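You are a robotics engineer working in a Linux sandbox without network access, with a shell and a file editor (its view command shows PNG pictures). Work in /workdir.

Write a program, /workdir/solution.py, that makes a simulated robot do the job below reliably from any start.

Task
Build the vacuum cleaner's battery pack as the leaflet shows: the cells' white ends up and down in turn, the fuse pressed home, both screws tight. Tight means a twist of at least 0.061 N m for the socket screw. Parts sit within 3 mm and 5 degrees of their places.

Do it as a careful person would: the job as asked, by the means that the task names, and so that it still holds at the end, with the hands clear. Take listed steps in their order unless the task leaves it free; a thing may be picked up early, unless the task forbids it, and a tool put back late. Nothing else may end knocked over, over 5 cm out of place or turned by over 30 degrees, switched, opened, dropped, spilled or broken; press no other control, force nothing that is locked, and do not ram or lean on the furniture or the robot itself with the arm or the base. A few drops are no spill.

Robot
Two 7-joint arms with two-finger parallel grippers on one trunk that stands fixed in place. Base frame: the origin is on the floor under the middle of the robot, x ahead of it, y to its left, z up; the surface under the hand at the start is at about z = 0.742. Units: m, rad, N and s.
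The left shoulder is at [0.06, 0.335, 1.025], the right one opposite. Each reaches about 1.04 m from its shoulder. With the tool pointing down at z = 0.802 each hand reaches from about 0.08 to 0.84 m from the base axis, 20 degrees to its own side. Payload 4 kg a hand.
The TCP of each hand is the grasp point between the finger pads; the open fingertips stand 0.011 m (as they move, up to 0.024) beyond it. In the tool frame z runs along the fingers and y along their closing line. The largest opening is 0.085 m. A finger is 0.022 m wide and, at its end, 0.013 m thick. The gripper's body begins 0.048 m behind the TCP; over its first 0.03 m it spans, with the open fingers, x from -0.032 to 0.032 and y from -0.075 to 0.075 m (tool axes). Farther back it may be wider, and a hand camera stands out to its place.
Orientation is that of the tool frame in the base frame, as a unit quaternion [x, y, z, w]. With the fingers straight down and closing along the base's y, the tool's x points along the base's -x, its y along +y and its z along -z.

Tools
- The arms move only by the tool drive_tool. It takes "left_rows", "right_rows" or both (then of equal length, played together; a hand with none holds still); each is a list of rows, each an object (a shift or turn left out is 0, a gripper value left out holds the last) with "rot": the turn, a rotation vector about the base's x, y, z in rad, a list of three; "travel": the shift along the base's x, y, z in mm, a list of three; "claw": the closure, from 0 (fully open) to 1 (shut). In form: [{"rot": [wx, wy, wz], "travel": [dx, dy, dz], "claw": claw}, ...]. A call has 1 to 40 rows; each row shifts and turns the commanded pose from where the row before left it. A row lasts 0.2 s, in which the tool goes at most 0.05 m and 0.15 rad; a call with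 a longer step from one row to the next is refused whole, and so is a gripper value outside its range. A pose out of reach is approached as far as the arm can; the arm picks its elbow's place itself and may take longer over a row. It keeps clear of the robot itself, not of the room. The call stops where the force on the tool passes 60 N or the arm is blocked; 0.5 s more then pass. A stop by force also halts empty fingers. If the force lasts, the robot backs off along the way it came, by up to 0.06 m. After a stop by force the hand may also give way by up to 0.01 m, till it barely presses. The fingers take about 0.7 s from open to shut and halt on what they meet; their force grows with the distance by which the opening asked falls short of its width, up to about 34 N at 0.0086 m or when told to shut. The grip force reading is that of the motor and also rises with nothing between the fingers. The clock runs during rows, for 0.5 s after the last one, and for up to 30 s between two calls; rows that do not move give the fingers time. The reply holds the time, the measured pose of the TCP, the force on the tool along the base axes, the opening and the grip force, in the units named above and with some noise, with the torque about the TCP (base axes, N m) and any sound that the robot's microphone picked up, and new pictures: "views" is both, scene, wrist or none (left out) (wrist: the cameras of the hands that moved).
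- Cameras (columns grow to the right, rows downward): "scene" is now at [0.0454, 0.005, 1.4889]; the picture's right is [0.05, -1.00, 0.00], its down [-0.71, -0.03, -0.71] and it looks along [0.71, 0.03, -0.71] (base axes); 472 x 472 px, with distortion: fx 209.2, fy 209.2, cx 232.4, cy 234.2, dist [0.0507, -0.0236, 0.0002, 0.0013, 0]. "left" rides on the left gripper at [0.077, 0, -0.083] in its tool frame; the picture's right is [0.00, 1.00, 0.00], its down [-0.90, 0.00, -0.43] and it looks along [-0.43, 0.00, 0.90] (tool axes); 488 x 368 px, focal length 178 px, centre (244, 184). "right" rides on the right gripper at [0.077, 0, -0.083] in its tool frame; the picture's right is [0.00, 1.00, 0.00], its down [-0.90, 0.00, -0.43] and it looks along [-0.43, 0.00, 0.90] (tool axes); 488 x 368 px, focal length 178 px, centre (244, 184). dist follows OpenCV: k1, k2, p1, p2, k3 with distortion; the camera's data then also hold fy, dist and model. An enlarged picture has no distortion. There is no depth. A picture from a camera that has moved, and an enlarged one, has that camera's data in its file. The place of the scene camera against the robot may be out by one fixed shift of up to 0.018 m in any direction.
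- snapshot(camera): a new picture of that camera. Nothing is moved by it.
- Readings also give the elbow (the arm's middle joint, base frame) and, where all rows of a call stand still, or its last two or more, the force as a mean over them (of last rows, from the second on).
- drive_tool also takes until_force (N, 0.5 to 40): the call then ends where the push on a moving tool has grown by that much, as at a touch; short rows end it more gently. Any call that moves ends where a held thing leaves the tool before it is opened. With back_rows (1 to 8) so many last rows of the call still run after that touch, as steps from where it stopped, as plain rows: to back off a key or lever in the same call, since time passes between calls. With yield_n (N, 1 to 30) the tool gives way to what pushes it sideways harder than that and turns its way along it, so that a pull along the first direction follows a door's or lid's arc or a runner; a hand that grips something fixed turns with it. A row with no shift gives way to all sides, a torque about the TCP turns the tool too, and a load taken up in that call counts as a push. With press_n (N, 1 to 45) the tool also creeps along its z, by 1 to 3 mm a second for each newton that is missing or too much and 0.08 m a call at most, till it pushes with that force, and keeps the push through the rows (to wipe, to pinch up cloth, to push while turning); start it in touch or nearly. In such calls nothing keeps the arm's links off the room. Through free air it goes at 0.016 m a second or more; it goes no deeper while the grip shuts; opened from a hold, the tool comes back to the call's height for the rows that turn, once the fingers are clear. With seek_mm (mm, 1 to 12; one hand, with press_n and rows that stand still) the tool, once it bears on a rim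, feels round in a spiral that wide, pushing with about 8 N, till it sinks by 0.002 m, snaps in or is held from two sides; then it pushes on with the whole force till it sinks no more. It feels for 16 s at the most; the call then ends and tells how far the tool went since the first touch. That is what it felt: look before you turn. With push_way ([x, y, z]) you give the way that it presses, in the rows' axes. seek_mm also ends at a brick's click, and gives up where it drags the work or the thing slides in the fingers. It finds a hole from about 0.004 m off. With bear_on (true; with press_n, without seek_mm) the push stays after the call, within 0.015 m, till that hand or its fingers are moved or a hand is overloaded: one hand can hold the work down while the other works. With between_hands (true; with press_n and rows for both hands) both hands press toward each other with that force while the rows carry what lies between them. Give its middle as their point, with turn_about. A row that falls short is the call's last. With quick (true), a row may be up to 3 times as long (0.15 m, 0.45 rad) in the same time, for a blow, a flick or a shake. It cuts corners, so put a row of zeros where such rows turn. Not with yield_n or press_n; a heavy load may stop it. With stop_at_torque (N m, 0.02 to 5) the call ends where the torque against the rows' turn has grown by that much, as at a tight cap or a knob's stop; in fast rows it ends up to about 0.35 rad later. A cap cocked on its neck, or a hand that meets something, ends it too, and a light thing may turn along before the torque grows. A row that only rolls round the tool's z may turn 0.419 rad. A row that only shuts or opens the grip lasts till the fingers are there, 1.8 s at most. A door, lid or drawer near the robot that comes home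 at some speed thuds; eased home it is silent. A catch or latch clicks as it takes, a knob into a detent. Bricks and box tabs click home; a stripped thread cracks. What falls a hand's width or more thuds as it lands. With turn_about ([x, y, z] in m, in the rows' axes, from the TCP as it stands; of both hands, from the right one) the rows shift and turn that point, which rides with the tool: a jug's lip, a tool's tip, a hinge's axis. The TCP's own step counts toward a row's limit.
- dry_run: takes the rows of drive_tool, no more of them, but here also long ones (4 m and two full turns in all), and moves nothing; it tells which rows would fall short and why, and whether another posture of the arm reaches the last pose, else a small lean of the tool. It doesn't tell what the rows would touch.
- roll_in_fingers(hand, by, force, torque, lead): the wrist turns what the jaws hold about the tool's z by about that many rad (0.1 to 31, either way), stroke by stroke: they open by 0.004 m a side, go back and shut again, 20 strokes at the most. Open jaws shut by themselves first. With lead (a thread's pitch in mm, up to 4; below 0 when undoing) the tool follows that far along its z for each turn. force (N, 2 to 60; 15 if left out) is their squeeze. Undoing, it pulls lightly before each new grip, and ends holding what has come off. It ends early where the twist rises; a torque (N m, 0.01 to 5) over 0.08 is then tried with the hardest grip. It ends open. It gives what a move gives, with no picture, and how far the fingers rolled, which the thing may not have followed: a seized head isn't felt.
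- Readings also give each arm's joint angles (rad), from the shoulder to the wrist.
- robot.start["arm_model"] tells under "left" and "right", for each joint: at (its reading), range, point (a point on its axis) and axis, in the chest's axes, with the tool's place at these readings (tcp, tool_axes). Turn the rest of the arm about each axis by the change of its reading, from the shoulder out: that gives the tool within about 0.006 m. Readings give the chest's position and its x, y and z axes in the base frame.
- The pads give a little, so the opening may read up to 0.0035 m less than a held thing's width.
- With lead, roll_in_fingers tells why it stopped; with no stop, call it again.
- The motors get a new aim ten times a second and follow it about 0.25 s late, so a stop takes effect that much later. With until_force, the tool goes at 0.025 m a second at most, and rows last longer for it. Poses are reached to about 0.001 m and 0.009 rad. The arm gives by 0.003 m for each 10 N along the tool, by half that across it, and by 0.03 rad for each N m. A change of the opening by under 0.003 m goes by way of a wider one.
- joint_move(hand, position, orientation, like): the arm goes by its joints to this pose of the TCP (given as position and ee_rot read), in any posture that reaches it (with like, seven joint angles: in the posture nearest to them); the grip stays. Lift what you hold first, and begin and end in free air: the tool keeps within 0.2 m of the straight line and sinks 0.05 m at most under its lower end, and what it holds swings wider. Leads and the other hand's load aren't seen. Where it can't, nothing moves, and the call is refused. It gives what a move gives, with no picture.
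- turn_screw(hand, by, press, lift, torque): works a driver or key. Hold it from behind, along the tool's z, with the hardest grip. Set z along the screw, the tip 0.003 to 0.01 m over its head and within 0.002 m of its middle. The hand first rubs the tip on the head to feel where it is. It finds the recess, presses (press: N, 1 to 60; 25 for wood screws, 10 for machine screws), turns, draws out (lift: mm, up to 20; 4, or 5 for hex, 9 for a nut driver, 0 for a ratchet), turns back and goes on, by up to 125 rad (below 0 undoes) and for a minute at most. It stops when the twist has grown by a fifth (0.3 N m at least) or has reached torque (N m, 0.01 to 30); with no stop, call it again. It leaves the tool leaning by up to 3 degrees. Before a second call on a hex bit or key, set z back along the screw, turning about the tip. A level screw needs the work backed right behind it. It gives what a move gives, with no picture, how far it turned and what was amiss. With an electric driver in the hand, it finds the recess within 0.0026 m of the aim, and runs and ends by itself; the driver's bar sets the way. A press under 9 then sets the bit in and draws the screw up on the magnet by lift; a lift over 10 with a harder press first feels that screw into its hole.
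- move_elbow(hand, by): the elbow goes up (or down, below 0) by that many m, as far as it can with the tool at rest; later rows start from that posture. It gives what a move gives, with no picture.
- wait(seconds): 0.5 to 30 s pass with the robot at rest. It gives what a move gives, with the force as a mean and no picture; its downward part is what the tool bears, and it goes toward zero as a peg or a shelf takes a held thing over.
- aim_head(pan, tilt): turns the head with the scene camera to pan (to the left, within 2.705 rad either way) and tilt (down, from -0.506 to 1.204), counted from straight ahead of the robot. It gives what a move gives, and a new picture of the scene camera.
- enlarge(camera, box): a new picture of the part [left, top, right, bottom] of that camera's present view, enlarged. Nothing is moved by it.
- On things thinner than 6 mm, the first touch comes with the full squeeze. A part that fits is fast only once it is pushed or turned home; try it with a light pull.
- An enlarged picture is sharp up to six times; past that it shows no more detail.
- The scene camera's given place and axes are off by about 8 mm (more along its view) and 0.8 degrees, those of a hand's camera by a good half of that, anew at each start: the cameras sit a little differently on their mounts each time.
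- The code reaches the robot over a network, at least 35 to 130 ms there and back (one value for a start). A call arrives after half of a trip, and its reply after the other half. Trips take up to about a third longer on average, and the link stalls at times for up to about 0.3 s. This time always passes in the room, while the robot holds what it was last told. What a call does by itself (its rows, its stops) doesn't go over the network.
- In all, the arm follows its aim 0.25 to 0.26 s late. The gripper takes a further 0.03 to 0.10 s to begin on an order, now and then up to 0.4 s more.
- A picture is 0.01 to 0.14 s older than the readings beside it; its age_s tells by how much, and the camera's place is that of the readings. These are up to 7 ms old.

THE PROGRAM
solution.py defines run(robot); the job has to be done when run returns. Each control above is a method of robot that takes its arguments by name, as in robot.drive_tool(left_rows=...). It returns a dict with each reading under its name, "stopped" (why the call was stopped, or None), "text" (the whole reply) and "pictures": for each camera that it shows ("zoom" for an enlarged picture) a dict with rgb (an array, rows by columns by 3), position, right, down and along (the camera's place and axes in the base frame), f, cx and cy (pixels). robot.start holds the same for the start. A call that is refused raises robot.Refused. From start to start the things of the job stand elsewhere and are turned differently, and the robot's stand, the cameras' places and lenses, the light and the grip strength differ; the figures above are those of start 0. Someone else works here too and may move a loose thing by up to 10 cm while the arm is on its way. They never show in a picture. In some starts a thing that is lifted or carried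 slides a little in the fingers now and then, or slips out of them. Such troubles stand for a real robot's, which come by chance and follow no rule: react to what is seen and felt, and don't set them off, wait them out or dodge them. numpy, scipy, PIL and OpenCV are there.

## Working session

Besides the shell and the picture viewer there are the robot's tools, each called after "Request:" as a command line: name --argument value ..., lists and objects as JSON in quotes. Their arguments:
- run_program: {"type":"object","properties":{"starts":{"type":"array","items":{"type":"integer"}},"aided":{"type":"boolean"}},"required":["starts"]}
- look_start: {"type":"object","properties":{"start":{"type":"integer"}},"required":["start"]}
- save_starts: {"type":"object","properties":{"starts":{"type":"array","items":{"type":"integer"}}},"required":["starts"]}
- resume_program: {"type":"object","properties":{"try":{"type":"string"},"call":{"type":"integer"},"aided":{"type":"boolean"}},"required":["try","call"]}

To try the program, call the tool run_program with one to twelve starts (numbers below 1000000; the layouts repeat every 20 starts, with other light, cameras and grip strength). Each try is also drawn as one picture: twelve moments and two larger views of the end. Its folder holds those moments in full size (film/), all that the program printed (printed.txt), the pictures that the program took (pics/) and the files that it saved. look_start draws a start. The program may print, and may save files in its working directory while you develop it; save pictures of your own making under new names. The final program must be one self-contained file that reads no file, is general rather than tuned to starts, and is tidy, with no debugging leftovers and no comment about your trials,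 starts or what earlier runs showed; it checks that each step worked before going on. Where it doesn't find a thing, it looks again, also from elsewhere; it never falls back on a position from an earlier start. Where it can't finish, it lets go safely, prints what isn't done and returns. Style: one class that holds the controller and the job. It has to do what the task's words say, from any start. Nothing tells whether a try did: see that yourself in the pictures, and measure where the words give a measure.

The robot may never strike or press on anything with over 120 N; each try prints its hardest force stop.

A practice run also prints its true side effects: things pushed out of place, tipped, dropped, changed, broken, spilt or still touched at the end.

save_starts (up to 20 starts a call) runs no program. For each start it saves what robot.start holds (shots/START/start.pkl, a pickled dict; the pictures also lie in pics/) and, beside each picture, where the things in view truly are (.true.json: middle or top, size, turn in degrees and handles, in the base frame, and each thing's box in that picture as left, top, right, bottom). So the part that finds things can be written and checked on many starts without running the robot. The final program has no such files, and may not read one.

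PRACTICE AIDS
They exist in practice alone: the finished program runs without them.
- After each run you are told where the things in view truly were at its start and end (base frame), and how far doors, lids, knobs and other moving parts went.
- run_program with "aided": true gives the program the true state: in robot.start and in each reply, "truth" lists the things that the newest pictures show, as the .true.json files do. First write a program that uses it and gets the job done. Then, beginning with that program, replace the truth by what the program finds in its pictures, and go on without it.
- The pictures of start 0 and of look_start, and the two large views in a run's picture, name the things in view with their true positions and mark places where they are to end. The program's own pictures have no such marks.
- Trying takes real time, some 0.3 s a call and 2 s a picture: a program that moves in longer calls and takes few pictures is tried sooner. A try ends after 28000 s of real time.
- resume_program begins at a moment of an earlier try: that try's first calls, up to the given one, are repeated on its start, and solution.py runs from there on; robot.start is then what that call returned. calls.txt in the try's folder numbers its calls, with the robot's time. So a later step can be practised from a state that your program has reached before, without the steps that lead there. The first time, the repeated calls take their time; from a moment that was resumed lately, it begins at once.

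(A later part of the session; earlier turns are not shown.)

```bash
cd /workdir; cat src/g_job.py; cat src/c_motion.py
```

```text
    # ---- the job ----

    def seat(self, name):
        """The pose that a part has in the finished pack."""
        shape = kind(name)
        if shape == 'cell':
            number = int(name[-1])
            upright = shift(z=2) if number % 2 else shift(z=67) @ turn(x=PI)
            return self.places['lower carrier'] @ shift(POCKETS[number - 1]) @ upright
        if shape == 'upper carrier':
            strays = [carry(self.places[cell], [0, 0, 32.5]) - carry(self.seat(cell), [0, 0, 32.5]) for cell in CELLS]
            return shift(*np.mean(strays, axis=0)[:2]) @ self.places['lower carrier'] @ shift(z=60.4)
        if shape == 'screw':
            return self.places['hood'] @ shift(POSTS[SCREWS.index(name)], 0, 81)
        below, place = {'lower carrier': ('base', shift(z=4)), 'board': ('upper carrier', shift(z=10.3)),
                        'fuse': ('board', shift(FUSE_SLOT, 0, 2)), 'hood': ('base', shift(z=10))}[shape]
        return self.places[below] @ place

    def install(self, name):
        """Puts a part into the pack and checks by touch or by sight that it sits there."""
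        shape, seat = kind(name), self.seat(name)
        entry, _, _, point, force = FITTING[shape]
        goal = self.fetch(name, [seat @ way for way in ways(PLACINGS.get(shape, 1))], max(entry + 5, 30))
        hand = self.load.hand
        self.insert(goal)
        self.places[name] = shift(z=-3 * (shape == 'screw')) @ seat
        if point and all(abs(self.press(hand, carry(seat, point), share * force)) > 2 for share in (1, 1.5)):
            raise Setback(f'the {name} does not sit at its height')
        self.done.add(('install', name))
        self.check_pack(hand)
        if ('install', name) not in self.done:
            raise Setback(f'the {name} is not to be seen in its place')

    def check_pack(self, hand):
        """Looks at the newest kind of parts in the pack and notes their exact places, or that they are still to do."""
        names = [name for name in PARTS if ('install', name) in self.done]
        names = [name for name in names if kind(name) == kind(names[-1])]
        body = np.vstack([extent(name, self.places[name]) for name in names])
        pose = self.pose(hand)
        spot = self.upright(pose, [body[:, 0].mean() - STAGE, body[:, 1].mean(), max(body[:, 2].max(), 70) + 85])
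        self.move(hand, self.within_reach(hand, shift(z=max(0, spot[2, 3] - pose[2, 3])) @ pose),
                  self.within_reach(hand, spot), opening=60)
        views = self.look(HANDS, body)
        for name in names:
            pose, quality = self.fit(kind(name), self.places[name], views, self.surroundings(name), IN_PACK, span=3)
            if quality > GOOD_FIT:
                self.places[name] = pose
            elif name in CELLS + SCREWS and ('tighten', name) not in self.done:
                self.done.remove(('install', name))

    def spin(self, angle, **options):
        """Turns the screwdriver anticlockwise about its shaft; tells whether it was stopped on the way."""
        tool, axis = self.pose(self.load.hand), shift(*self.carried()[:2, 3])
        steps = np.linspace(0, angle, 2 + int(abs(angle) / 0.44))[1:]
        return bool(self.move(self.load.hand, *[axis @ turn(z=step) @ inv(axis) @ tool for step in steps], **options))

    def stroke(self, angle):
        """Bears on the screw and turns it clockwise; tells whether the twist has risen."""
        return self.spin(-angle, press_n=SCREW_PRESS, push_way=[0, 0, -1], stop_at_torque=TWIST)

    def aim(self, name, nudge, height):
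        """Looks at the bit and a screw, and holds the screwdriver upright at a height over the middle of its head."""
        views = self.measure_hold()
        driver = self.carried()
        others = self.surroundings(name) + placed(SHAPES['driver'], driver)
        screw, quality = self.fit('screw', self.places[name], views, others, IN_HOLE, span=2)
        if quality > FAIR_FIT:
            self.places[name] = screw
        goal = shift(*self.places[name][:2, 3] + nudge, height) @ heading(driver)
        self.settle(self.load.hand, goal @ inv(self.load.pose), 0.3)

    def bit_height(self, name):
        """How high the bit is while it bears on a screw; raises a setback where it is down beside the head."""
        if self.carried()[2, 3] < HOOD_TOP + 0.7:
            self.measure_hold()
        if self.carried()[2, 3] < HOOD_TOP + 0.7:
            raise Setback(f'the bit does not meet the {name}')
        return self.carried()[2, 3]

    def draw_out(self, height):
        """Takes the strain off the bit, so that it does not bind in the recess, and lifts it to a height."""
        hand = self.load.hand
        self.feel(hand, shift(z=-3) @ self.pose(hand), force=2)
        self.spin(0.05)
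        self.settle(hand, shift(z=height - self.carried()[2, 3]) @ self.pose(hand))

    def tighten(self, name):
        """Turns a screw in, stroke by stroke, till its head is down, the twist rises twice and the bit is free."""
        height = HOOD_TOP + 14
        over_head = shift(*self.places[name][:2, 3], height)
        self.bring_over(self.fetch('driver', [over_head @ way for way in ways(8)], 3), height + 12)
        hand = self.load.hand
        for nudge in [(0, 0)] * 8 + NUDGES:
            self.spin(2.9 - self.roll(hand), quick=True)
            self.aim(name, nudge, height)
            self.bear(hand, SCREW_PRESS)
            self.bit_height(name)
            tight = self.stroke(5 * PI / 3) and self.roll(hand) > -1.9 and self.stroke(0.55)
            height = self.bit_height(name) + 4.5
            self.draw_out(height)
            if tight and height < HOOD_TOP + 9 and not self.spin(-0.5, stop_at_torque=TWIST):
                self.move(hand, shift(z=20) @ self.pose(hand), step=10)
                return
        raise Setback(f'the {name} does not get tight')

    def stow(self, name):
        """Puts the screwdriver back into its stand, turned as it was."""
        if self.load or norm(step_between(self.places[name], self.places['stand'])[0]) > 15:
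            self.locate('stand')
            home = shift(*self.places['stand'][:2, 3]) @ heading(self.first_places[name]) @ RESTING[name][0]
            self.insert(self.fetch(name, [home], 45))

    def free_hands(self):
        """Draws the hands back from where they are, and puts down what they hold."""
        load = self.load
        for hand in HANDS:
            if not load or load.hand != hand:
                squeezing = self.readings[hand + '_finger_force'] > 8
                self.let_go(hand, min(FULL_OPENING, self.opening(hand) + 8 * squeezing))
        if load:
            self.move(load.hand, self.within_reach(load.hand, self.raised(load.hand, self.pose(load.hand))), step=20)
            (self.stow if load.name == 'driver' else self.set_aside)(load.name)

    def recover(self):
        """After a setback: frees the hands, finds the part again that was being handled, and looks at the pack."""
        self.free_hands()
        if self.tried:
            name = self.tried[0]
            self.failures.update([self.tried, name])
            if name in self.loose():
                self.locate(name, [self.seat(name)] if name in PARTS else [])
            if ('install', PARTS[0]) in self.done:
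                self.stand_by('left')
                above = self.hand_at('right', self.places['base'][:3, 3] + [0, 0, 220])
                self.travel('right', self.within_reach('right', above))
                self.check_pack('right')

    def withdraw(self):
        """Takes both hands clear of the work. A load that could not be put down properly is lowered till it rests."""
        if self.load:
            hand = self.load.hand
            self.feel(hand, shift(z=-self.pose(hand)[2, 3]) @ self.pose(hand), force=5)
            self.release(self.carried())
        for hand in HANDS:
            self.stand_by(hand)

    @staticmethod
    def attempt(action, *arguments):
        """Tells whether an action went through, and prints the trouble where it did not."""
        try:
            action(*arguments)
        except Exception as trouble:
            print(f'Setback in {" ".join([action.__name__, *arguments])}: {trouble}')
            return False
        return True

    def run(self):
        """Takes the steps in their order. A step that fails is begun anew, a few times over."""
        setbacks, going_well = Counter(), True
        while (to_do := [step for step in STEPS if step not in self.done]) and setbacks[to_do[0]] < TRIES:
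            action, name = step = to_do[0]
            going_well = (going_well or self.attempt(self.recover)) and self.attempt(getattr(self, action), name)
            if going_well:
                self.done.add(step)
            else:
                setbacks[step] += 1
        self.attempt(self.free_hands)
        self.attempt(self.withdraw)
        print('Not done: ' + ', '.join(map(' '.join, to_do)) if to_do else 'The battery pack is built.')


def run(robot):
    BatteryPackJob(robot).run()


class BatteryPackJob:
    """Controls the robot through the whole job."""

    def __init__(self, robot):
        self.robot = robot
        self.readings = dict(robot.start)
        self.origin = np.array([0.0, 0.0, 742.0])
        self.mounts = {hand: CAMERA_MOUNT for hand in HANDS}
        self.reading_errors = {hand: [] for hand in HANDS}
        self.hues = {hand: np.zeros((320, 320)) for hand in HANDS}
        self.area = self.clutter = None
        self.places = {}
        self.first_places = {}
        self.load = None
        self.tried = None
        self.failures = Counter()
        self.done = set()

    # ---- moving the arms ----

    def send(self, control, **arguments):
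        """Calls a control of the robot, and raises a setback where the load is lost or an arm is held up."""
        reply = getattr(self.robot, control)(**arguments)
        self.readings.update(reply)
        stop, load = reply['stopped'] or '', self.load
        if 'left the tool' in stop:
            self.readings.update(self.robot.wait(seconds=2))
        if load and not self.holds(load.hand, load.grasp):
            self.places[load.name], self.load = at_height(load.name, self.carried(), 0), None
            raise Setback(f'the {load.name} has slipped out of the {load.hand} hand')
        if any(words in stop for words in ('left the tool', 'passed its limit', 'was blocked')):
            raise Setback(stop)
        return reply

    def pose(self, hand):
        error = np.median(self.reading_errors[hand] or [np.zeros(3)], axis=0)
        pose = shift(*np.array(self.readings[hand + '_position']) * 1000 - error - self.origin)
        pose[:3, :3] = Rotation.from_quat(self.readings[hand + '_ee_rot']).as_matrix()
        return pose

    def opening(self, hand):
        return self.readings[hand + '_width'] * 1000

    def holds(self, hand, grasp):
        return abs(self.opening(hand) - grasp.width) < min(3.5, 0.7 * grasp.width)

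    def roll(self, hand):
        """How far the last joint is turned from the middle of its range, anticlockwise as seen from behind."""
        return -SIDE[hand] * self.readings[hand + '_joint angles'][6]

    def shoulder(self, hand):
        return np.array([60, 335 * SIDE[hand], 1025]) - self.origin

    def bearing(self, hand, point):
        """The direction in which a point lies from a shoulder."""
        x, y = np.asarray(point)[:2] - self.shoulder(hand)[:2]
        return math.atan2(y, x)

    def stretch(self, hand, pose):
        """How far the wrist is from the shoulder at a pose."""
        return norm(carry(pose, [0, 0, -WRIST_LENGTH]) - self.shoulder(hand))

    @staticmethod
    def lean_and_yaw(pose):
        """A tool's attitude as its lean away from straight down and its turn about the vertical."""
        lean = swing([0, 0, -1], pose[:3, 2])
        upright = turn(*-lean) @ pose
        return lean, math.atan2(-upright[1, 0], -upright[0, 0])

    def upright(self, pose, point):
        """A pose at a point with the fingers straight down, turned like another pose."""
        return shift(*point) @ turn(z=self.lean_and_yaw(pose)[1]) @ DOWN

    def wrist_angles(self, hand, pose):
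        """How far the wrist is bent, and rolled from the middle of its range, at a pose with the elbow up."""
        way = carry(pose, [0, 0, -WRIST_LENGTH]) - self.shoulder(hand)
        reach = norm(way)
        drop = math.acos(np.clip((FOREARM ** 2 + reach ** 2 - UPPER_ARM ** 2) / (2 * FOREARM * reach), -1, 1))
        forearm = math.cos(drop) * way / reach + math.sin(drop) * unit(way * way[2] - [0, 0, reach ** 2])
        x, y, z = forearm @ pose[:3, :3]
        return math.acos(z), math.atan2(y, x)

    def strain(self, hand, pose):
        """A cost for a pose near the limits of an arm."""
        stretch, (bend, twist) = self.stretch(hand, pose), self.wrist_angles(hand, pose)
        return (penalty(stretch, 690, 727) + penalty(stretch, 300, 258) + penalty(abs(twist), 2.3, 2.85)
                + penalty(bend, 0.4, 0.1) + penalty(bend, 1.8, 2.05))

    def hand_at(self, hand, point, twist=0.0):
        """A pose at a point with the fingers straight down and the wrist rolled from the middle of its range."""
        return shift(*point) @ turn(z=self.bearing(hand, point) + PI + twist) @ DOWN

    def within_reach(self, hand, pose):
        """The pose, leaned about the TCP as far as the arm needs to get there."""
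        bearing = self.bearing(hand, pose[:3, 3])
        outward = np.array([math.sin(bearing), -math.cos(bearing), 0]) * 0.02
        for _ in range(30):
            stretch = self.stretch(hand, pose)
            if 265 < stretch < 722:
                break
            pose = turned_in_place(pose, outward if stretch > 500 else -outward)
        return pose

    def drive(self, paths, step=45, opening=None, **options):
        """Leads the hands through their lists of poses; gives the reason for a stop."""
        rows, sweep = {hand: [] for hand in paths}, 0.44 if options.get('quick') else 0.148
        for hand, path in paths.items():
            for start, goal in zip([self.pose(hand)] + path, path):
                travel, rotation = step_between(start, goal)
                count = math.ceil(max(norm(travel) / step, norm(rotation) / sweep, 1e-6))
                rows[hand] += [{'travel': (travel / count).tolist(), 'rot': (rotation / count).tolist()}] * count
            if opening is not None:
                rows[hand][0] = dict(rows[hand][0], claw=max(0.0, 1 - opening / FULL_OPENING))
        length = max(map(len, rows.values()))
        for first in range(0, length, 40):
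            part = {hand + '_rows': (rows[hand] + [{}] * length)[first:min(first + 40, length)] for hand in rows}
            stop = self.send('drive_tool', **part, **options)['stopped']
            if stop:
                return stop
        return None

    def move(self, hand, *path, **options):
        return self.drive({hand: list(path)}, **options)

    def settle(self, hand, goal, tolerance=0.4):
        """Takes out what the friction in the joints has left of the way to the goal."""
        for _ in range(4):
            pose = self.pose(hand)
            travel, rotation = step_between(pose, goal)
            if norm(travel) < tolerance and norm(rotation) < tolerance / 50:
                return
            self.move(hand, shift(*travel * 0.8) @ turned_in_place(pose, rotation * 0.8))
        if norm(step_between(self.pose(hand), goal)[0]) > 4:
            raise Setback(f'the {hand} hand does not get to its place')

    def set_opening(self, hand, opening):
        self.send('drive_tool', **{hand + '_rows': [{'claw': max(0.0, 1 - opening / FULL_OPENING)}]})

    def raised(self, hand, pose):
        """The pose, lifted till the hand and its load pass over all that stands on the mat."""
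        solids = gripper(FULL_OPENING) + gripper(0)
        if self.load and self.load.hand == hand:
            solids += placed(SHAPES[kind(self.load.name)], self.load.pose)
        tallest = 110 if self.load and self.load.name == 'driver' else 153
        return shift(z=max(0, tallest + 25 - carry(pose, corners(solids))[:, 2].min())) @ pose

    def route(self, hand, goal):
        """Poses that lead up, across and to above the goal, with the wrist within its range."""
        start = self.pose(hand)
        (lean, yaw), (goal_lean, goal_yaw) = self.lean_and_yaw(start), self.lean_and_yaw(goal)
        sweep = self.wrist_angles(hand, goal)[1] - self.roll(hand)
        sweep += self.bearing(hand, goal[:3, 3]) - self.bearing(hand, start[:3, 3])
        sweep += wrap(goal_yaw - yaw - sweep)
        way = goal[:3, 3] - start[:3, 3]
        path = []
        for share in np.linspace(0, 1, 2 + int(max(abs(sweep) / 0.58, norm(way) / 180))):
            attitude = turn(*lean + share * (goal_lean - lean)) @ turn(z=yaw + share * sweep) @ DOWN
            path.append(self.within_reach(hand, self.raised(hand, shift(*start[:3, 3] + share * way) @ attitude)))
        return path

    def travel(self, hand, goal, **options):
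        self.move(hand, *self.route(hand, goal), goal, **options)

    def feel(self, hand, goal, force=8, step=5):
        """Moves slowly towards the goal; tells whether the tool met something on the way."""
        return bool(self.move(hand, goal, step=step, until_force=force))

    def bear(self, hand, force, **options):
        """Has a hand that is in touch or nearly so push down with a force."""
        self.send('drive_tool', **{hand + '_rows': [{}] * 3}, press_n=force, push_way=[0, 0, -1], **options)

    def stand_by(self, hand, work=None):
        """Takes a hand to its own side, clear of where the other will work, and has it watch the base."""
        x, y = self.places['base'][:2, 3]
        room = 245 if work is None else max(245, SIDE[hand] * (work[1] - y) + 260)
        goal = shift(x + STAGE / 2, y + SIDE[hand] * room, 290) @ turn(z=-SIDE[hand] * PI / 2) @ DOWN @ turn(y=-0.75)
        travel, rotation = step_between(self.pose(hand), goal)
        if SIDE[hand] * travel[1] > 15 or work is None and norm(travel) + 100 * norm(rotation) > 30:
            self.travel(hand, goal)

    def untangle(self, hand):
        """Brings an arm that stands in an unusual posture into the one that the routes count on."""
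        usual = np.array([0.0, 0.3, 0.0, 1.5, 0.0, 1.3, 0.0])
        if np.abs(self.readings[hand + '_joint angles'] - usual)[:6].max() > 1.7:
            pose = self.hand_at(hand, [400, 335 * SIDE[hand], 380])
            self.move(hand, shift(*pose[:3, 3] - self.pose(hand)[:3, 3]) @ self.pose(hand))
            self.send('joint_move', hand=hand, position=((pose[:3, 3] + self.origin) / 1000).tolist(),
                      orientation=Rotation.from_matrix(pose[:3, :3]).as_quat().tolist(), like=usual.tolist())
```

```bash
cd /workdir; cat src/d_vision.py
```

```text
    # ---- seeing ----

    def hue_of_mat(self, hand, hues):
        """The hue that the mat has for a camera: the commonest one in its first views."""
        if self.area is None:
            self.hues[hand] += np.histogram2d(*hues.T, 320, [[-0.8, 0.8]] * 2)[0]
        commonest = cv2.GaussianBlur(self.hues[hand], (0, 0), 2).argmax()
        return (np.array(divmod(commonest, 320)) + 0.5) / 200 - 0.8

    def develop(self, hand, picture):
        """A view: the picture with its camera, and for each paint how likely each pixel shows it."""
        frame = shift(*picture['position'] * 1000 - self.origin)
        axes = np.column_stack([picture[axis] for axis in ('right', 'down', 'along')])
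        frame[:3, :3] = Rotation.from_matrix(axes).as_matrix()
        image = picture['rgb'].astype(np.float32) + 6
        red, green, blue = cv2.split(np.log(cv2.GaussianBlur(image, (0, 0), 0.9)))
        hue = np.stack([red - green, blue - green], -1)
        hue -= self.hue_of_mat(hand, hue[(green > 4) & (image.max(-1) < 250)])
        green -= np.median(np.r_[green[norm(hue, axis=-1) < 0.04], np.full(3000, 4.7)])
        paints = {paint: 0 for paint in PAINTS}
        for paint, *tint, light, spread, light_spread in COLOURS:
            off = ((hue + COLOURS[0][1:3] - tint) ** 2).sum(-1) / spread ** 2 + ((green - light) / light_spread) ** 2
            paints[paint] += ((1 + off / 8) ** -5.5 / spread ** 2 / light_spread).astype(np.float32)
        paints['light'] += 1e4 * (image.min(-1) > 240)
        total = sum(paints.values()) + 1e-3
        paints = {paint: share / total for paint, share in paints.items()}
        usual = cv2.medianBlur(picture['rgb'][..., 1].copy(), 21) + 6.0
        glitter = np.abs(np.log(image[..., 1] / usual)) * 4 - 0.6
        paints['metal'] = np.clip(glitter, 1 - paints['mat'], 1).astype(np.float32)
        hands = placed(gripper(self.opening(hand))[3:], self.pose(hand))
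        hands += placed(gripper(self.opening(OTHER[hand])), self.pose(OTHER[hand]))
        return SimpleNamespace(hand=hand, tool=frame @ inv(CAMERA_MOUNT), hands=hands, image=image, paints=paints,
                               focus=picture['f'], centre=np.array([picture['cx'], picture['cy']]) - 0.5)

    def look(self, hands, points=None):
        """A view from each of the hands at rest, enlarged to the points or else to all that the fingers leave free."""
        self.send('wait', seconds=0.5)
        views = []
        for hand in hands:
            box = CLEAR_OF_FINGERS
            if points is not None:
                seen = carry(inv(self.pose(hand) @ self.mounts[hand]), points)
                pixels = PICTURE_SIZE / 2 + FOCAL_LENGTH * seen[:, :2] / np.maximum(seen[:, 2:], 30)
                low, high = (np.clip(end, 0, PICTURE_SIZE) for end in (pixels.min(0), pixels.max(0)))
                half = PICTURE_SIZE / 2 * np.clip(((high - low + 24) / PICTURE_SIZE).max(), 1 / 6, 0.7)
                middle = np.clip((low + high) / 2, half, PICTURE_SIZE - half)
                box = np.rint(np.r_[middle - half, middle + half]).astype(int).tolist()
            views.append(self.develop(hand, self.send('enlarge', camera=hand, box=box)['pictures']['zoom']))
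            reading = np.array(self.readings[hand + '_position']) * 1000 - self.origin
            self.reading_errors[hand].append(reading - views[-1].tool[:3, 3])
        return views

    def camera(self, view):
        return view.tool @ self.mounts[view.hand]

    def project(self, view, points):
        seen = carry(inv(self.camera(view)), points)
        return view.centre + view.focus * seen[..., :2] / np.maximum(seen[..., 2:], 1)

    def rays(self, view, pixels):
        seen = np.column_stack([(pixels - view.centre) / view.focus, np.ones(len(pixels))])
        return unit(seen @ self.camera(view)[:3, :3].T)

    def calibrate(self, views):
        """Finds how the cameras sit on the hands, from the grid on the mat; tells whether all views agree with it."""
        lines = []
        for view in views:
            red = view.image[..., 0]
            ridge = cv2.GaussianBlur(red, (0, 0), 0.7) / cv2.GaussianBlur(red, (0, 0), 2) - 1
            plain = cv2.erode(cv2.blur(view.paints['mat'], (7, 7)), np.ones((7, 7))) > 0.6
            rows, columns = np.nonzero(plain & (ridge > 0.02))
            lines.append((np.column_stack([columns, rows]), np.sqrt(np.minimum(ridge[rows, columns], 0.08) - 0.02)))

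        def on_mat(guess):
            for hand, change in zip(HANDS, guess[3:].reshape(2, 6)):
                self.mounts[hand] = CAMERA_MOUNT @ shift(*change[:3]) @ turn(*change[3:] / 300)
            spots = []
            for view, (pixels, _) in zip(views, lines):
                eye, rays = self.camera(view)[:3, 3], self.rays(view, pixels)
                spots.append(eye - rays * eye[2] / rays[:, 2:] - self.places['base'][:3, 3])
            return carry(turn(z=guess[2] / 300), np.vstack(spots))[:, :2] - guess[:2]

        def misses(guess):
            return (on_mat(guess) + GRID_PITCH / 2) % GRID_PITCH - GRID_PITCH / 2

        guess = np.zeros(15)
        strength = np.concatenate([weights for _, weights in lines])
        guess[:2] = np.angle(strength @ np.exp(2j * PI * on_mat(guess) / GRID_PITCH)) * GRID_PITCH / 2 / PI
        for width in np.geomspace(9, 1, 16):
            off = misses(guess)
            slopes = np.stack([(wrap((misses(guess + step) - off) * 2 * PI / GRID_PITCH)).ravel()
                               for step in np.eye(15) * 0.01], 1) * GRID_PITCH / 2 / PI / 0.01
            weights = (strength[:, None] ** 2 * np.exp(-0.5 * (off / width) ** 2)).ravel()
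            weighted = slopes.T * weights
            guess -= 1.5 * np.linalg.solve(weighted @ slopes + np.eye(15) * 0.01, weighted @ off.ravel())
        on_lines = np.split(np.abs(misses(guess)).min(1) < 1.5, np.cumsum([len(pixels) for pixels, _ in lines])[:-1])
        return all(hits.sum() > 0.5 * len(hits) + 300 for hits in on_lines)

    def in_line(self, view, solids, others):
        """Those of the other solids that show close to the solids in a view."""
        pixels = self.project(view, corners(solids))
        low, high = pixels.min(0) - 25, pixels.max(0) + 25
        spreads = [self.project(view, body.corners) for body in others]
        return [body for body, spread in zip(others, spreads)
                if (spread.max(0) > low).all() and (spread.min(0) < high).all()]

    def outline(self, view, solids, others):
        """The points where the solids should stand out in a view, with the way out and the paints on both sides."""
        eye = self.camera(view)[:3, 3]
        solids = [body for body in solids if not edge_on(body, eye)]
        points, directions, faces = (np.concatenate([getattr(body, field) for body in solids])
                                     for field in ('points', 'directions', 'faces'))
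        owners = np.repeat(np.arange(len(solids)), [len(body.points) for body in solids])
        facing = np.einsum('nfk,nk->nf', faces, eye - points) > 0
        pixels = self.project(view, points)
        keep = (facing[:, 0] != facing[:, 1]) & ((pixels > 4) & (pixels < PICTURE_SIZE - 5)).all(1)
        points, owners = points[keep], owners[keep]
        outward = unit(np.cross(directions[keep], points - eye))
        outward *= np.sign((outward * faces[keep].sum(1)).sum(1, keepdims=True))
        scene = solids + others
        inner, _ = cast(scene, eye, unit(points - 0.3 * outward - eye))
        outer, reach = cast(scene, eye, unit(points + 1.0 * outward - eye))
        paints = np.array([body.paint for body in scene] + ['mat'])
        keep = (inner == owners) & (reach > norm(points - eye, axis=1) - 4) & (paints[inner] != paints[outer])
        return points[keep], outward[keep], paints[inner][keep], paints[outer][keep]

    def edges(self, view, points, outward, inner, outer, span):
        """How far out from each outline point the edge lies, how clearly it shows, and whether it can show at all."""
        pixel = norm(points - self.camera(view)[:3, 3], axis=1, keepdims=True) / view.focus
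        pace = np.maximum(span / 12, 0.7 * pixel)
        offsets = np.arange(-16, 17) * pace
        pixels = self.project(view, points[:, None] + offsets[..., None] * outward[:, None])
        colours = sample(view.image, pixels)
        change = norm(colours[:, 5:-3] - colours[:, 3:-5], axis=-1) / np.sqrt(colours[:, 4:-4].sum(-1) + 50)
        evidence = np.where(np.isin(inner, ('metal', 'light')) | (outer == 'metal'), 0.5, 0.15)[:, None]
        showing = np.ones(len(points))
        for paint in set(PAINTS) & {*inner, *outer}:
            share = sample(view.paints[paint], pixels)
            sense = (inner == paint) * 1.0 - (outer == paint)
            evidence = evidence + np.maximum(sense[:, None] * (share[:, :-8] - share[:, 8:]), 0)
            showing -= 0.85 * (inner == paint) * share[:, [12, 20]].min(1)
        strength = change / (change + 2) * evidence * (colours[:, 8:, 0] * colours[:, :-8, 0] > 0)
        peaks = (change[:, 1:-1] >= change[:, :-2]) & (change[:, 1:-1] > change[:, 2:])
        rated = strength[:, 1:-1] * peaks * np.exp(-0.5 * (offsets[:, 5:-5] / np.maximum(span, 3 * pixel)) ** 2 * 3)
        rows, best = np.arange(len(points)), rated.argmax(1)
        before, at, after = (change[rows, best + k] for k in range(3))
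        fine = np.clip((before - after) / (2 * (before - 2 * at + after) - 1e-6), -0.5, 0.5)
        clarity = np.minimum(strength[rows, best + 1] * peaks[rows, best] / 0.4, 1)
        return offsets[rows, best + 5] + fine * pace[:, 0], clarity, showing, pixel[:, 0]

    def fit(self, shape, pose, views, others, slack, pivot=None, span=8.0):
        """Moves a shape until its outline lies on the edges in the views; gives its pose and the share that fits.

        The slack tells how far it may plausibly shift along and turn about the axes of the pivot.
        """
        if pivot is None:
            pivot = shift(*carry(pose, SHAPES[shape][0].corners.mean(0)))
        change, fitted = np.zeros(6), pose
        scenes = [(view, self.in_line(view, placed(SHAPES[shape], pose), others + view.hands)) for view in views]
        for width in np.r_[np.geomspace(span, 0.8, 6), 0.8]:
            solids = placed(SHAPES[shape], fitted)
            outlines = [(view, self.outline(view, solids, scene)) for view, scene in scenes]
            found = [(*line[:3], *self.edges(view, *line, width)) for view, line in outlines if len(line[0])]
            if not found:
                return pose, 0.0
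            points, outward, paints, offsets, clarity, showing, pixel = map(np.concatenate, zip(*found))
            levers = np.hstack([outward @ pivot[:3, :3], np.cross(points - pivot[:3, 3], outward) @ pivot[:3, :3]])
            step, prior, noise = np.zeros(6), np.array(slack, float) ** -2, 0.2 * width + 0.4 * pixel
            for _ in range(5):
                weights = clarity / (1 + ((offsets - levers @ step) / noise / 2) ** 2) ** 2 / noise ** 2 / 6
                weighted = levers.T * weights
                step = np.linalg.solve(weighted @ levers + np.diag(prior), weighted @ offsets - prior * change)
            change += step
            fitted = pivot @ shift(*change[:3]) @ turn(*change[3:]) @ inv(pivot) @ pose
        agreed = showing * clarity * (np.abs(offsets - levers @ step) < 0.6 + 0.7 * pixel)
        overall = agreed.sum() / (showing.sum() + 5)
        groups = [paints == paint for paint in set(paints)] + list((outward @ fitted[:3, :3]).T ** 4)
        weakest = min((agreed @ group + 4 * overall) / (showing @ group + 4) for group in groups)
        return fitted, (overall + weakest) / 2

    def best_fit(self, shape, poses, *arguments):
        """The best of the fits that begin at these poses."""
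        best = None, -1
        for pose in poses:
            if best[1] < CLEAR_FIT:
                best = max(best, self.fit(shape, pose, *arguments), key=lambda result: result[1])
        return best

    def surroundings(self, *but):
        """The solids of all things whose places are known."""
        return [body for name, pose in self.places.items() if name not in but
                for body in placed(SHAPES[kind(name)], pose)]

    def masks(self, views, solids):
        """For each view, an image that is 0 where the solids show and 1 elsewhere."""
        masks = [np.ones(view.image.shape[:2], np.float32) for view in views]
        for (view, mask), body in itertools.product(zip(views, masks), solids):
            pixels = self.project(view, body.corners).clip(-5000, 5000)
            cv2.fillConvexPoly(mask, cv2.convexHull(pixels.round().astype(np.int32)), 0)
        return masks

    def from_above(self, view, image, area, height):
        """An image of a view as a map of an area (its two corners) at a height."""
        frame = inv(self.camera(view)) @ shift(*area[0], height)
        lens = np.array([[view.focus, 0, view.centre[0]], [0, view.focus, view.centre[1]], [0, 0, 1]])
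        return cv2.warpPerspective(image, lens @ frame[:3, [1, 0, 3]] * [MAP_PITCH, MAP_PITCH, 1],
                                   np.rint((area[1] - area[0])[::-1] / MAP_PITCH).astype(int),
                                   flags=cv2.WARP_INVERSE_MAP | cv2.INTER_LINEAR)

    def chart(self, views, masks, paint, area, height):
        """Two maps: how much the views agree on a paint at a height, and how well they see each place."""
        total = sum(self.from_above(view, np.dstack([view.paints[paint] * mask, mask]), area, height)
                    for view, mask in zip(views, masks))
        return total[..., 0] / (total[..., 1] + 0.15), total[..., 1] / (total[..., 1] + 0.15)

    def candidates(self, shape, views, hidden, area, rests):
        """The likeliest poses of a shape with their scores, by the paints that it would show from above.

        The hood's tall walls spread beyond its top in slanting views; the mat that shows at its foot trims them off.
        """
        masks, found = self.masks(views, hidden), []
        for rest in rests:
            solids = placed(SHAPES[shape], rest)
            half = int(max(norm(body.corners[:, :2], axis=1).max() for body in solids) / MAP_PITCH) + 6
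            spots = np.mgrid[-half:half + 1, -half:half + 1, 100:101].reshape(3, -1).T * MAP_PITCH
            first, depth = (result.reshape(2 * half + 1, -1)
                            for result in cast(solids, spots, np.tile([0, 0, -1], (len(spots), 1))))
            paints = np.array([body.paint for body in solids] + ['mat'])[first]
            paints[(first >= 0) & (solids[0].paint == 'metal')] = 'metal'
            shares = {paint: np.sqrt(np.mean(paints == paint)) for paint in set(paints.flat) - {'mat'}}
            charts = {paint: self.chart(views, masks, paint, area, np.mean(100 * MAP_PITCH - depth[paints == paint]))
                      for paint in shares}
            agreed, seen = charts[max(shares, key=shares.get)]
            if shape == 'hood':
                agreed *= (1 - self.chart(views, masks, 'mat', area, corners(solids)[:, 2].min() + 3)[0]) ** 2
            body = (first >= 0).astype(np.float32)
            ring = cv2.dilate(body, np.ones((9, 9))) - cv2.dilate(body, np.ones((3, 3)))

            def mean_under(chart, stamp, yaw):
                stamp = cv2.warpAffine(np.float32(stamp), cv2.getRotationMatrix2D((half, half), yaw, 1), stamp.shape)
                return cv2.filter2D(chart, -1, stamp / stamp.sum(), borderType=cv2.BORDER_CONSTANT)

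            yaws = np.arange(0, 360 / (SYMMETRY.get(shape, 1) if abs(rest[2, 2]) > 0.9 else 1), min(15, 220 / half))
            scores = []
            for yaw in yaws:
                matches = [shares[paint] * mean_under(charts[paint][0] ** 2, paints == paint, yaw) for paint in shares]
                match = np.sqrt(np.abs(sum(matches) * matches[np.argmax(list(shares.values()))]))
                scores.append(match * mean_under(seen - agreed, ring, yaw) ** 2 / (mean_under(seen, body, yaw) + 0.2))
            scores = np.array(scores) / math.sqrt(sum(shares.values()) * max(shares.values()))
            for _ in range(4):
                turned, *spot = np.unravel_index(scores.argmax(), scores.shape)
                pose = shift(*area[0] + np.array(spot) * MAP_PITCH) @ turn(z=math.radians(yaws[turned])) @ rest
                found.append((scores.max(), pose))
                rows, columns = (slice(max(index - half // 2, 0), index + half // 2 + 1) for index in spot)
                scores[np.cos(np.radians(yaws - yaws[turned])) > 0, rows, columns] = 0
        return sorted(found, key=lambda entry: -entry[0])

    def find(self, name, views, area, rests=RESTING, hints=()):
        """Searches an area of the mat for a thing; gives its likely poses with their quality, the best first."""
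        shape, others = kind(name), self.surroundings(name)
        candidates = self.candidates(shape, views, others, area, rests[shape])[:5]
        top = candidates[0][0] + 1e-6
        starts = [entry for entry in candidates if entry[0] > top / 2] + [(1.2 * top, hint) for hint in hints]
        results = []
        for score, pose in starts:
            pose, quality = self.fit(shape, pose, views, others, LEVEL)
            results.append((quality * (score / top) ** 0.3, quality, pose))
        return [(pose, quality) for _, quality, pose in sorted(results, key=lambda entry: -entry[0])]

    def find_fallen(self, name, views, area, hints):
        """The pose and quality of a thing that may lie any way up, on top of other things or leaning on them."""
        shape, others = kind(name), self.surroundings(name)
        alike = self.surroundings(name, *[other for other in self.places if kind(other) != shape])

        def rated(start, slack=TILTED, span=8):
            pose, quality = self.fit(shape, start, views, others, slack, span=span)
            solids = placed(SHAPES[shape], pose)
            count, whole = (sum(len(self.outline(view, solids, scene + view.hands)[0]) for view in views)
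                            for scene in (others, []))
            quality = quality * min(1, 2.5 * count / (whole + 1)) - 0.04 * max(0, -2 - corners(solids)[:, 2].min())
            return SimpleNamespace(pose=pose, quality=quality, evidence=(quality - 0.45) * count)

        found = [rated(hint) for hint in hints]
        for rise in RISES:
            hidden = alike + [body for body in others if body.corners[:, 2].max() > rise + 3]
            for rest in ANY_WAY[shape]:
                candidates = self.candidates(shape, views, hidden, area, [shift(z=rise) @ rest])
                found += [rated(pose) for score, pose in candidates[:2] if score > 0.12]
            best = max(found, key=lambda result: result.quality)
            if best.quality > CLEAR_FIT:
                break
        for span in (8, 2.5):
            ground = best.pose @ inv(nearest_rest(shape, best.pose))
            found = [best] + [rated(ground @ way @ rest, span=span) for rest in ANY_WAY[shape] for way in ways(2)]
            best = max(found, key=lambda result: result.evidence)
            rest = nearest_rest(shape, best.pose)
            found = [best] + [rated(best.pose @ inv(rest) @ jolt @ rest, span=span) for jolt in JOLTS]
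            best = max(found, key=lambda result: result.quality)
        ground = best.pose @ inv(rest)
        level = rated(shift(*ground[:2, 3]) @ heading(ground) @ rest, LEVEL)
        best = level if level.quality > best.quality - (0.015 if shape in BULKY else 0.05) else best
        return best.pose, best.quality

    def overview(self, middle, twists):
        """Views from both hands, which turn above the two halves of the work area."""
        views = []
        for twist in twists:
            spots = {hand: self.hand_at(hand, [*middle + [0, 205 * side], 250], twist * side)
                     for hand, side in SIDE.items()}
            self.drive({hand: self.route(hand, spot @ turn(y=-0.26)) for hand, spot in spots.items()})
            views += self.look(HANDS)
        return views

    def close_views(self, name, pose, stances):
        """Views of the place where a thing is thought to be, with the hand turned and shifted as the stances say."""
        body = extent(name, pose)
        middle = np.r_[body.mean(0)[:2], (240 if self.load else 190) + 0.8 * body[:, 2].max()]
        hand = 'left' if middle[1] > self.places['base'][1, 3] - 30 else 'right'
        self.stand_by(OTHER[hand], middle)
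        views = []
        for twist, *offset in stances:
            self.travel(hand, self.within_reach(hand, self.hand_at(hand, middle, twist) @ shift(*offset)))
            views += self.look([hand])
        return views

    def recognise(self, name, pose, hints=()):
        """Looks for a thing near a pose from four sides. If it is there, notes its place and gives the views."""
        views = self.close_views(name, pose, [(0, -35, -45), (0, -35, 45)])
        found, quality = self.find(name, views, pose[:2, 3] + NEARBY, ANY_WAY, [pose])[0]
        middle = found if quality > FAIR_FIT else pose
        views += self.close_views(name, middle, [(-2.1, 10), (2.1, 10)])
        found, quality = self.fit(kind(name), found, views, self.surroundings(name), LEVEL)
        if quality < CLEAR_FIT or found[2, :3] @ RESTING[kind(name)][0][2, :3] < 0.9:
            found, quality = self.find_fallen(name, views, middle[:2, 3] + NEARBY, [found, pose, *hints])
        if quality < GOOD_FIT:
            return []
        self.places[name] = found
        return views

    def locate(self, name, hints=()):
        """Looks for a thing where it was last, and then all over the work area; gives the views that show it."""
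        if views := self.recognise(name, self.places[name], hints):
            return views
        for ahead, twists in ((50, (2.25, 0.75, -0.75, -2.25)), (0, (-1.5, 0, 1.5, 2.7))):
            views = self.overview(self.places['base'][:2, 3] + [ahead, 0], twists)
            for pose, _ in self.find(name, views, self.area, ANY_WAY)[:3]:
                if views := self.recognise(name, pose):
                    return views
        raise Setback(f'the {name} is nowhere to be seen')

    def find_base(self):
        """Finds the base in its jig and calibrates the cameras; gives views of all around it."""
        for middle in ((450, 50), (400, -100), (400, 200)):
            views = self.overview(np.array(middle), [2.25])
            area = middle + np.array([[-220, -300], [220, 300]])
            self.places = {'base': self.candidates('jig', views, [], area, RESTING['jig'])[0][1]}
            views = self.overview(self.places['base'][:2, 3] + [50, 0], (2.25, 0.75, -0.75, -2.25))
            if self.calibrate(views):
                jig, quality = self.fit('jig', self.places['base'], views, self.surroundings(), LEVEL, span=12)
                self.places['jig'] = jig
                self.places['base'], _ = self.best_fit(
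                    'base', [jig @ way for way in ways(2)], views, self.surroundings('base'), LEVEL, None, 2)
                if quality > GOOD_FIT:
                    return views
        raise Setback('the base is nowhere to be seen')

    def survey(self, _):
        """Finds the base, the loose parts and the fixtures around them."""
        for hand in HANDS:
            self.untangle(hand)
        views = self.find_base()
        self.area = WORK_AREA + self.places['base'][:2, 3]
        self.places['stand'] = self.find('stand', views, self.area)[0][0]
        self.places['driver'] = self.places['stand'] @ RESTING['driver'][0]
        for name in ('hood', 'board'):
            self.places[name] = self.find(name, views, self.area)[0][0]
            views += self.locate(name)
        for name in ['upper carrier', 'lower carrier', *CELLS, 'fuse', *SCREWS]:
            self.places[name], quality = self.find(name, views, self.area)[0]
            if quality < GOOD_FIT:
                self.locate(name)
        self.places.update(zip(CELLS, sorted((self.places[name] for name in CELLS), key=lambda pose: -pose[1, 3])))
        self.chart_clutter(views)
```

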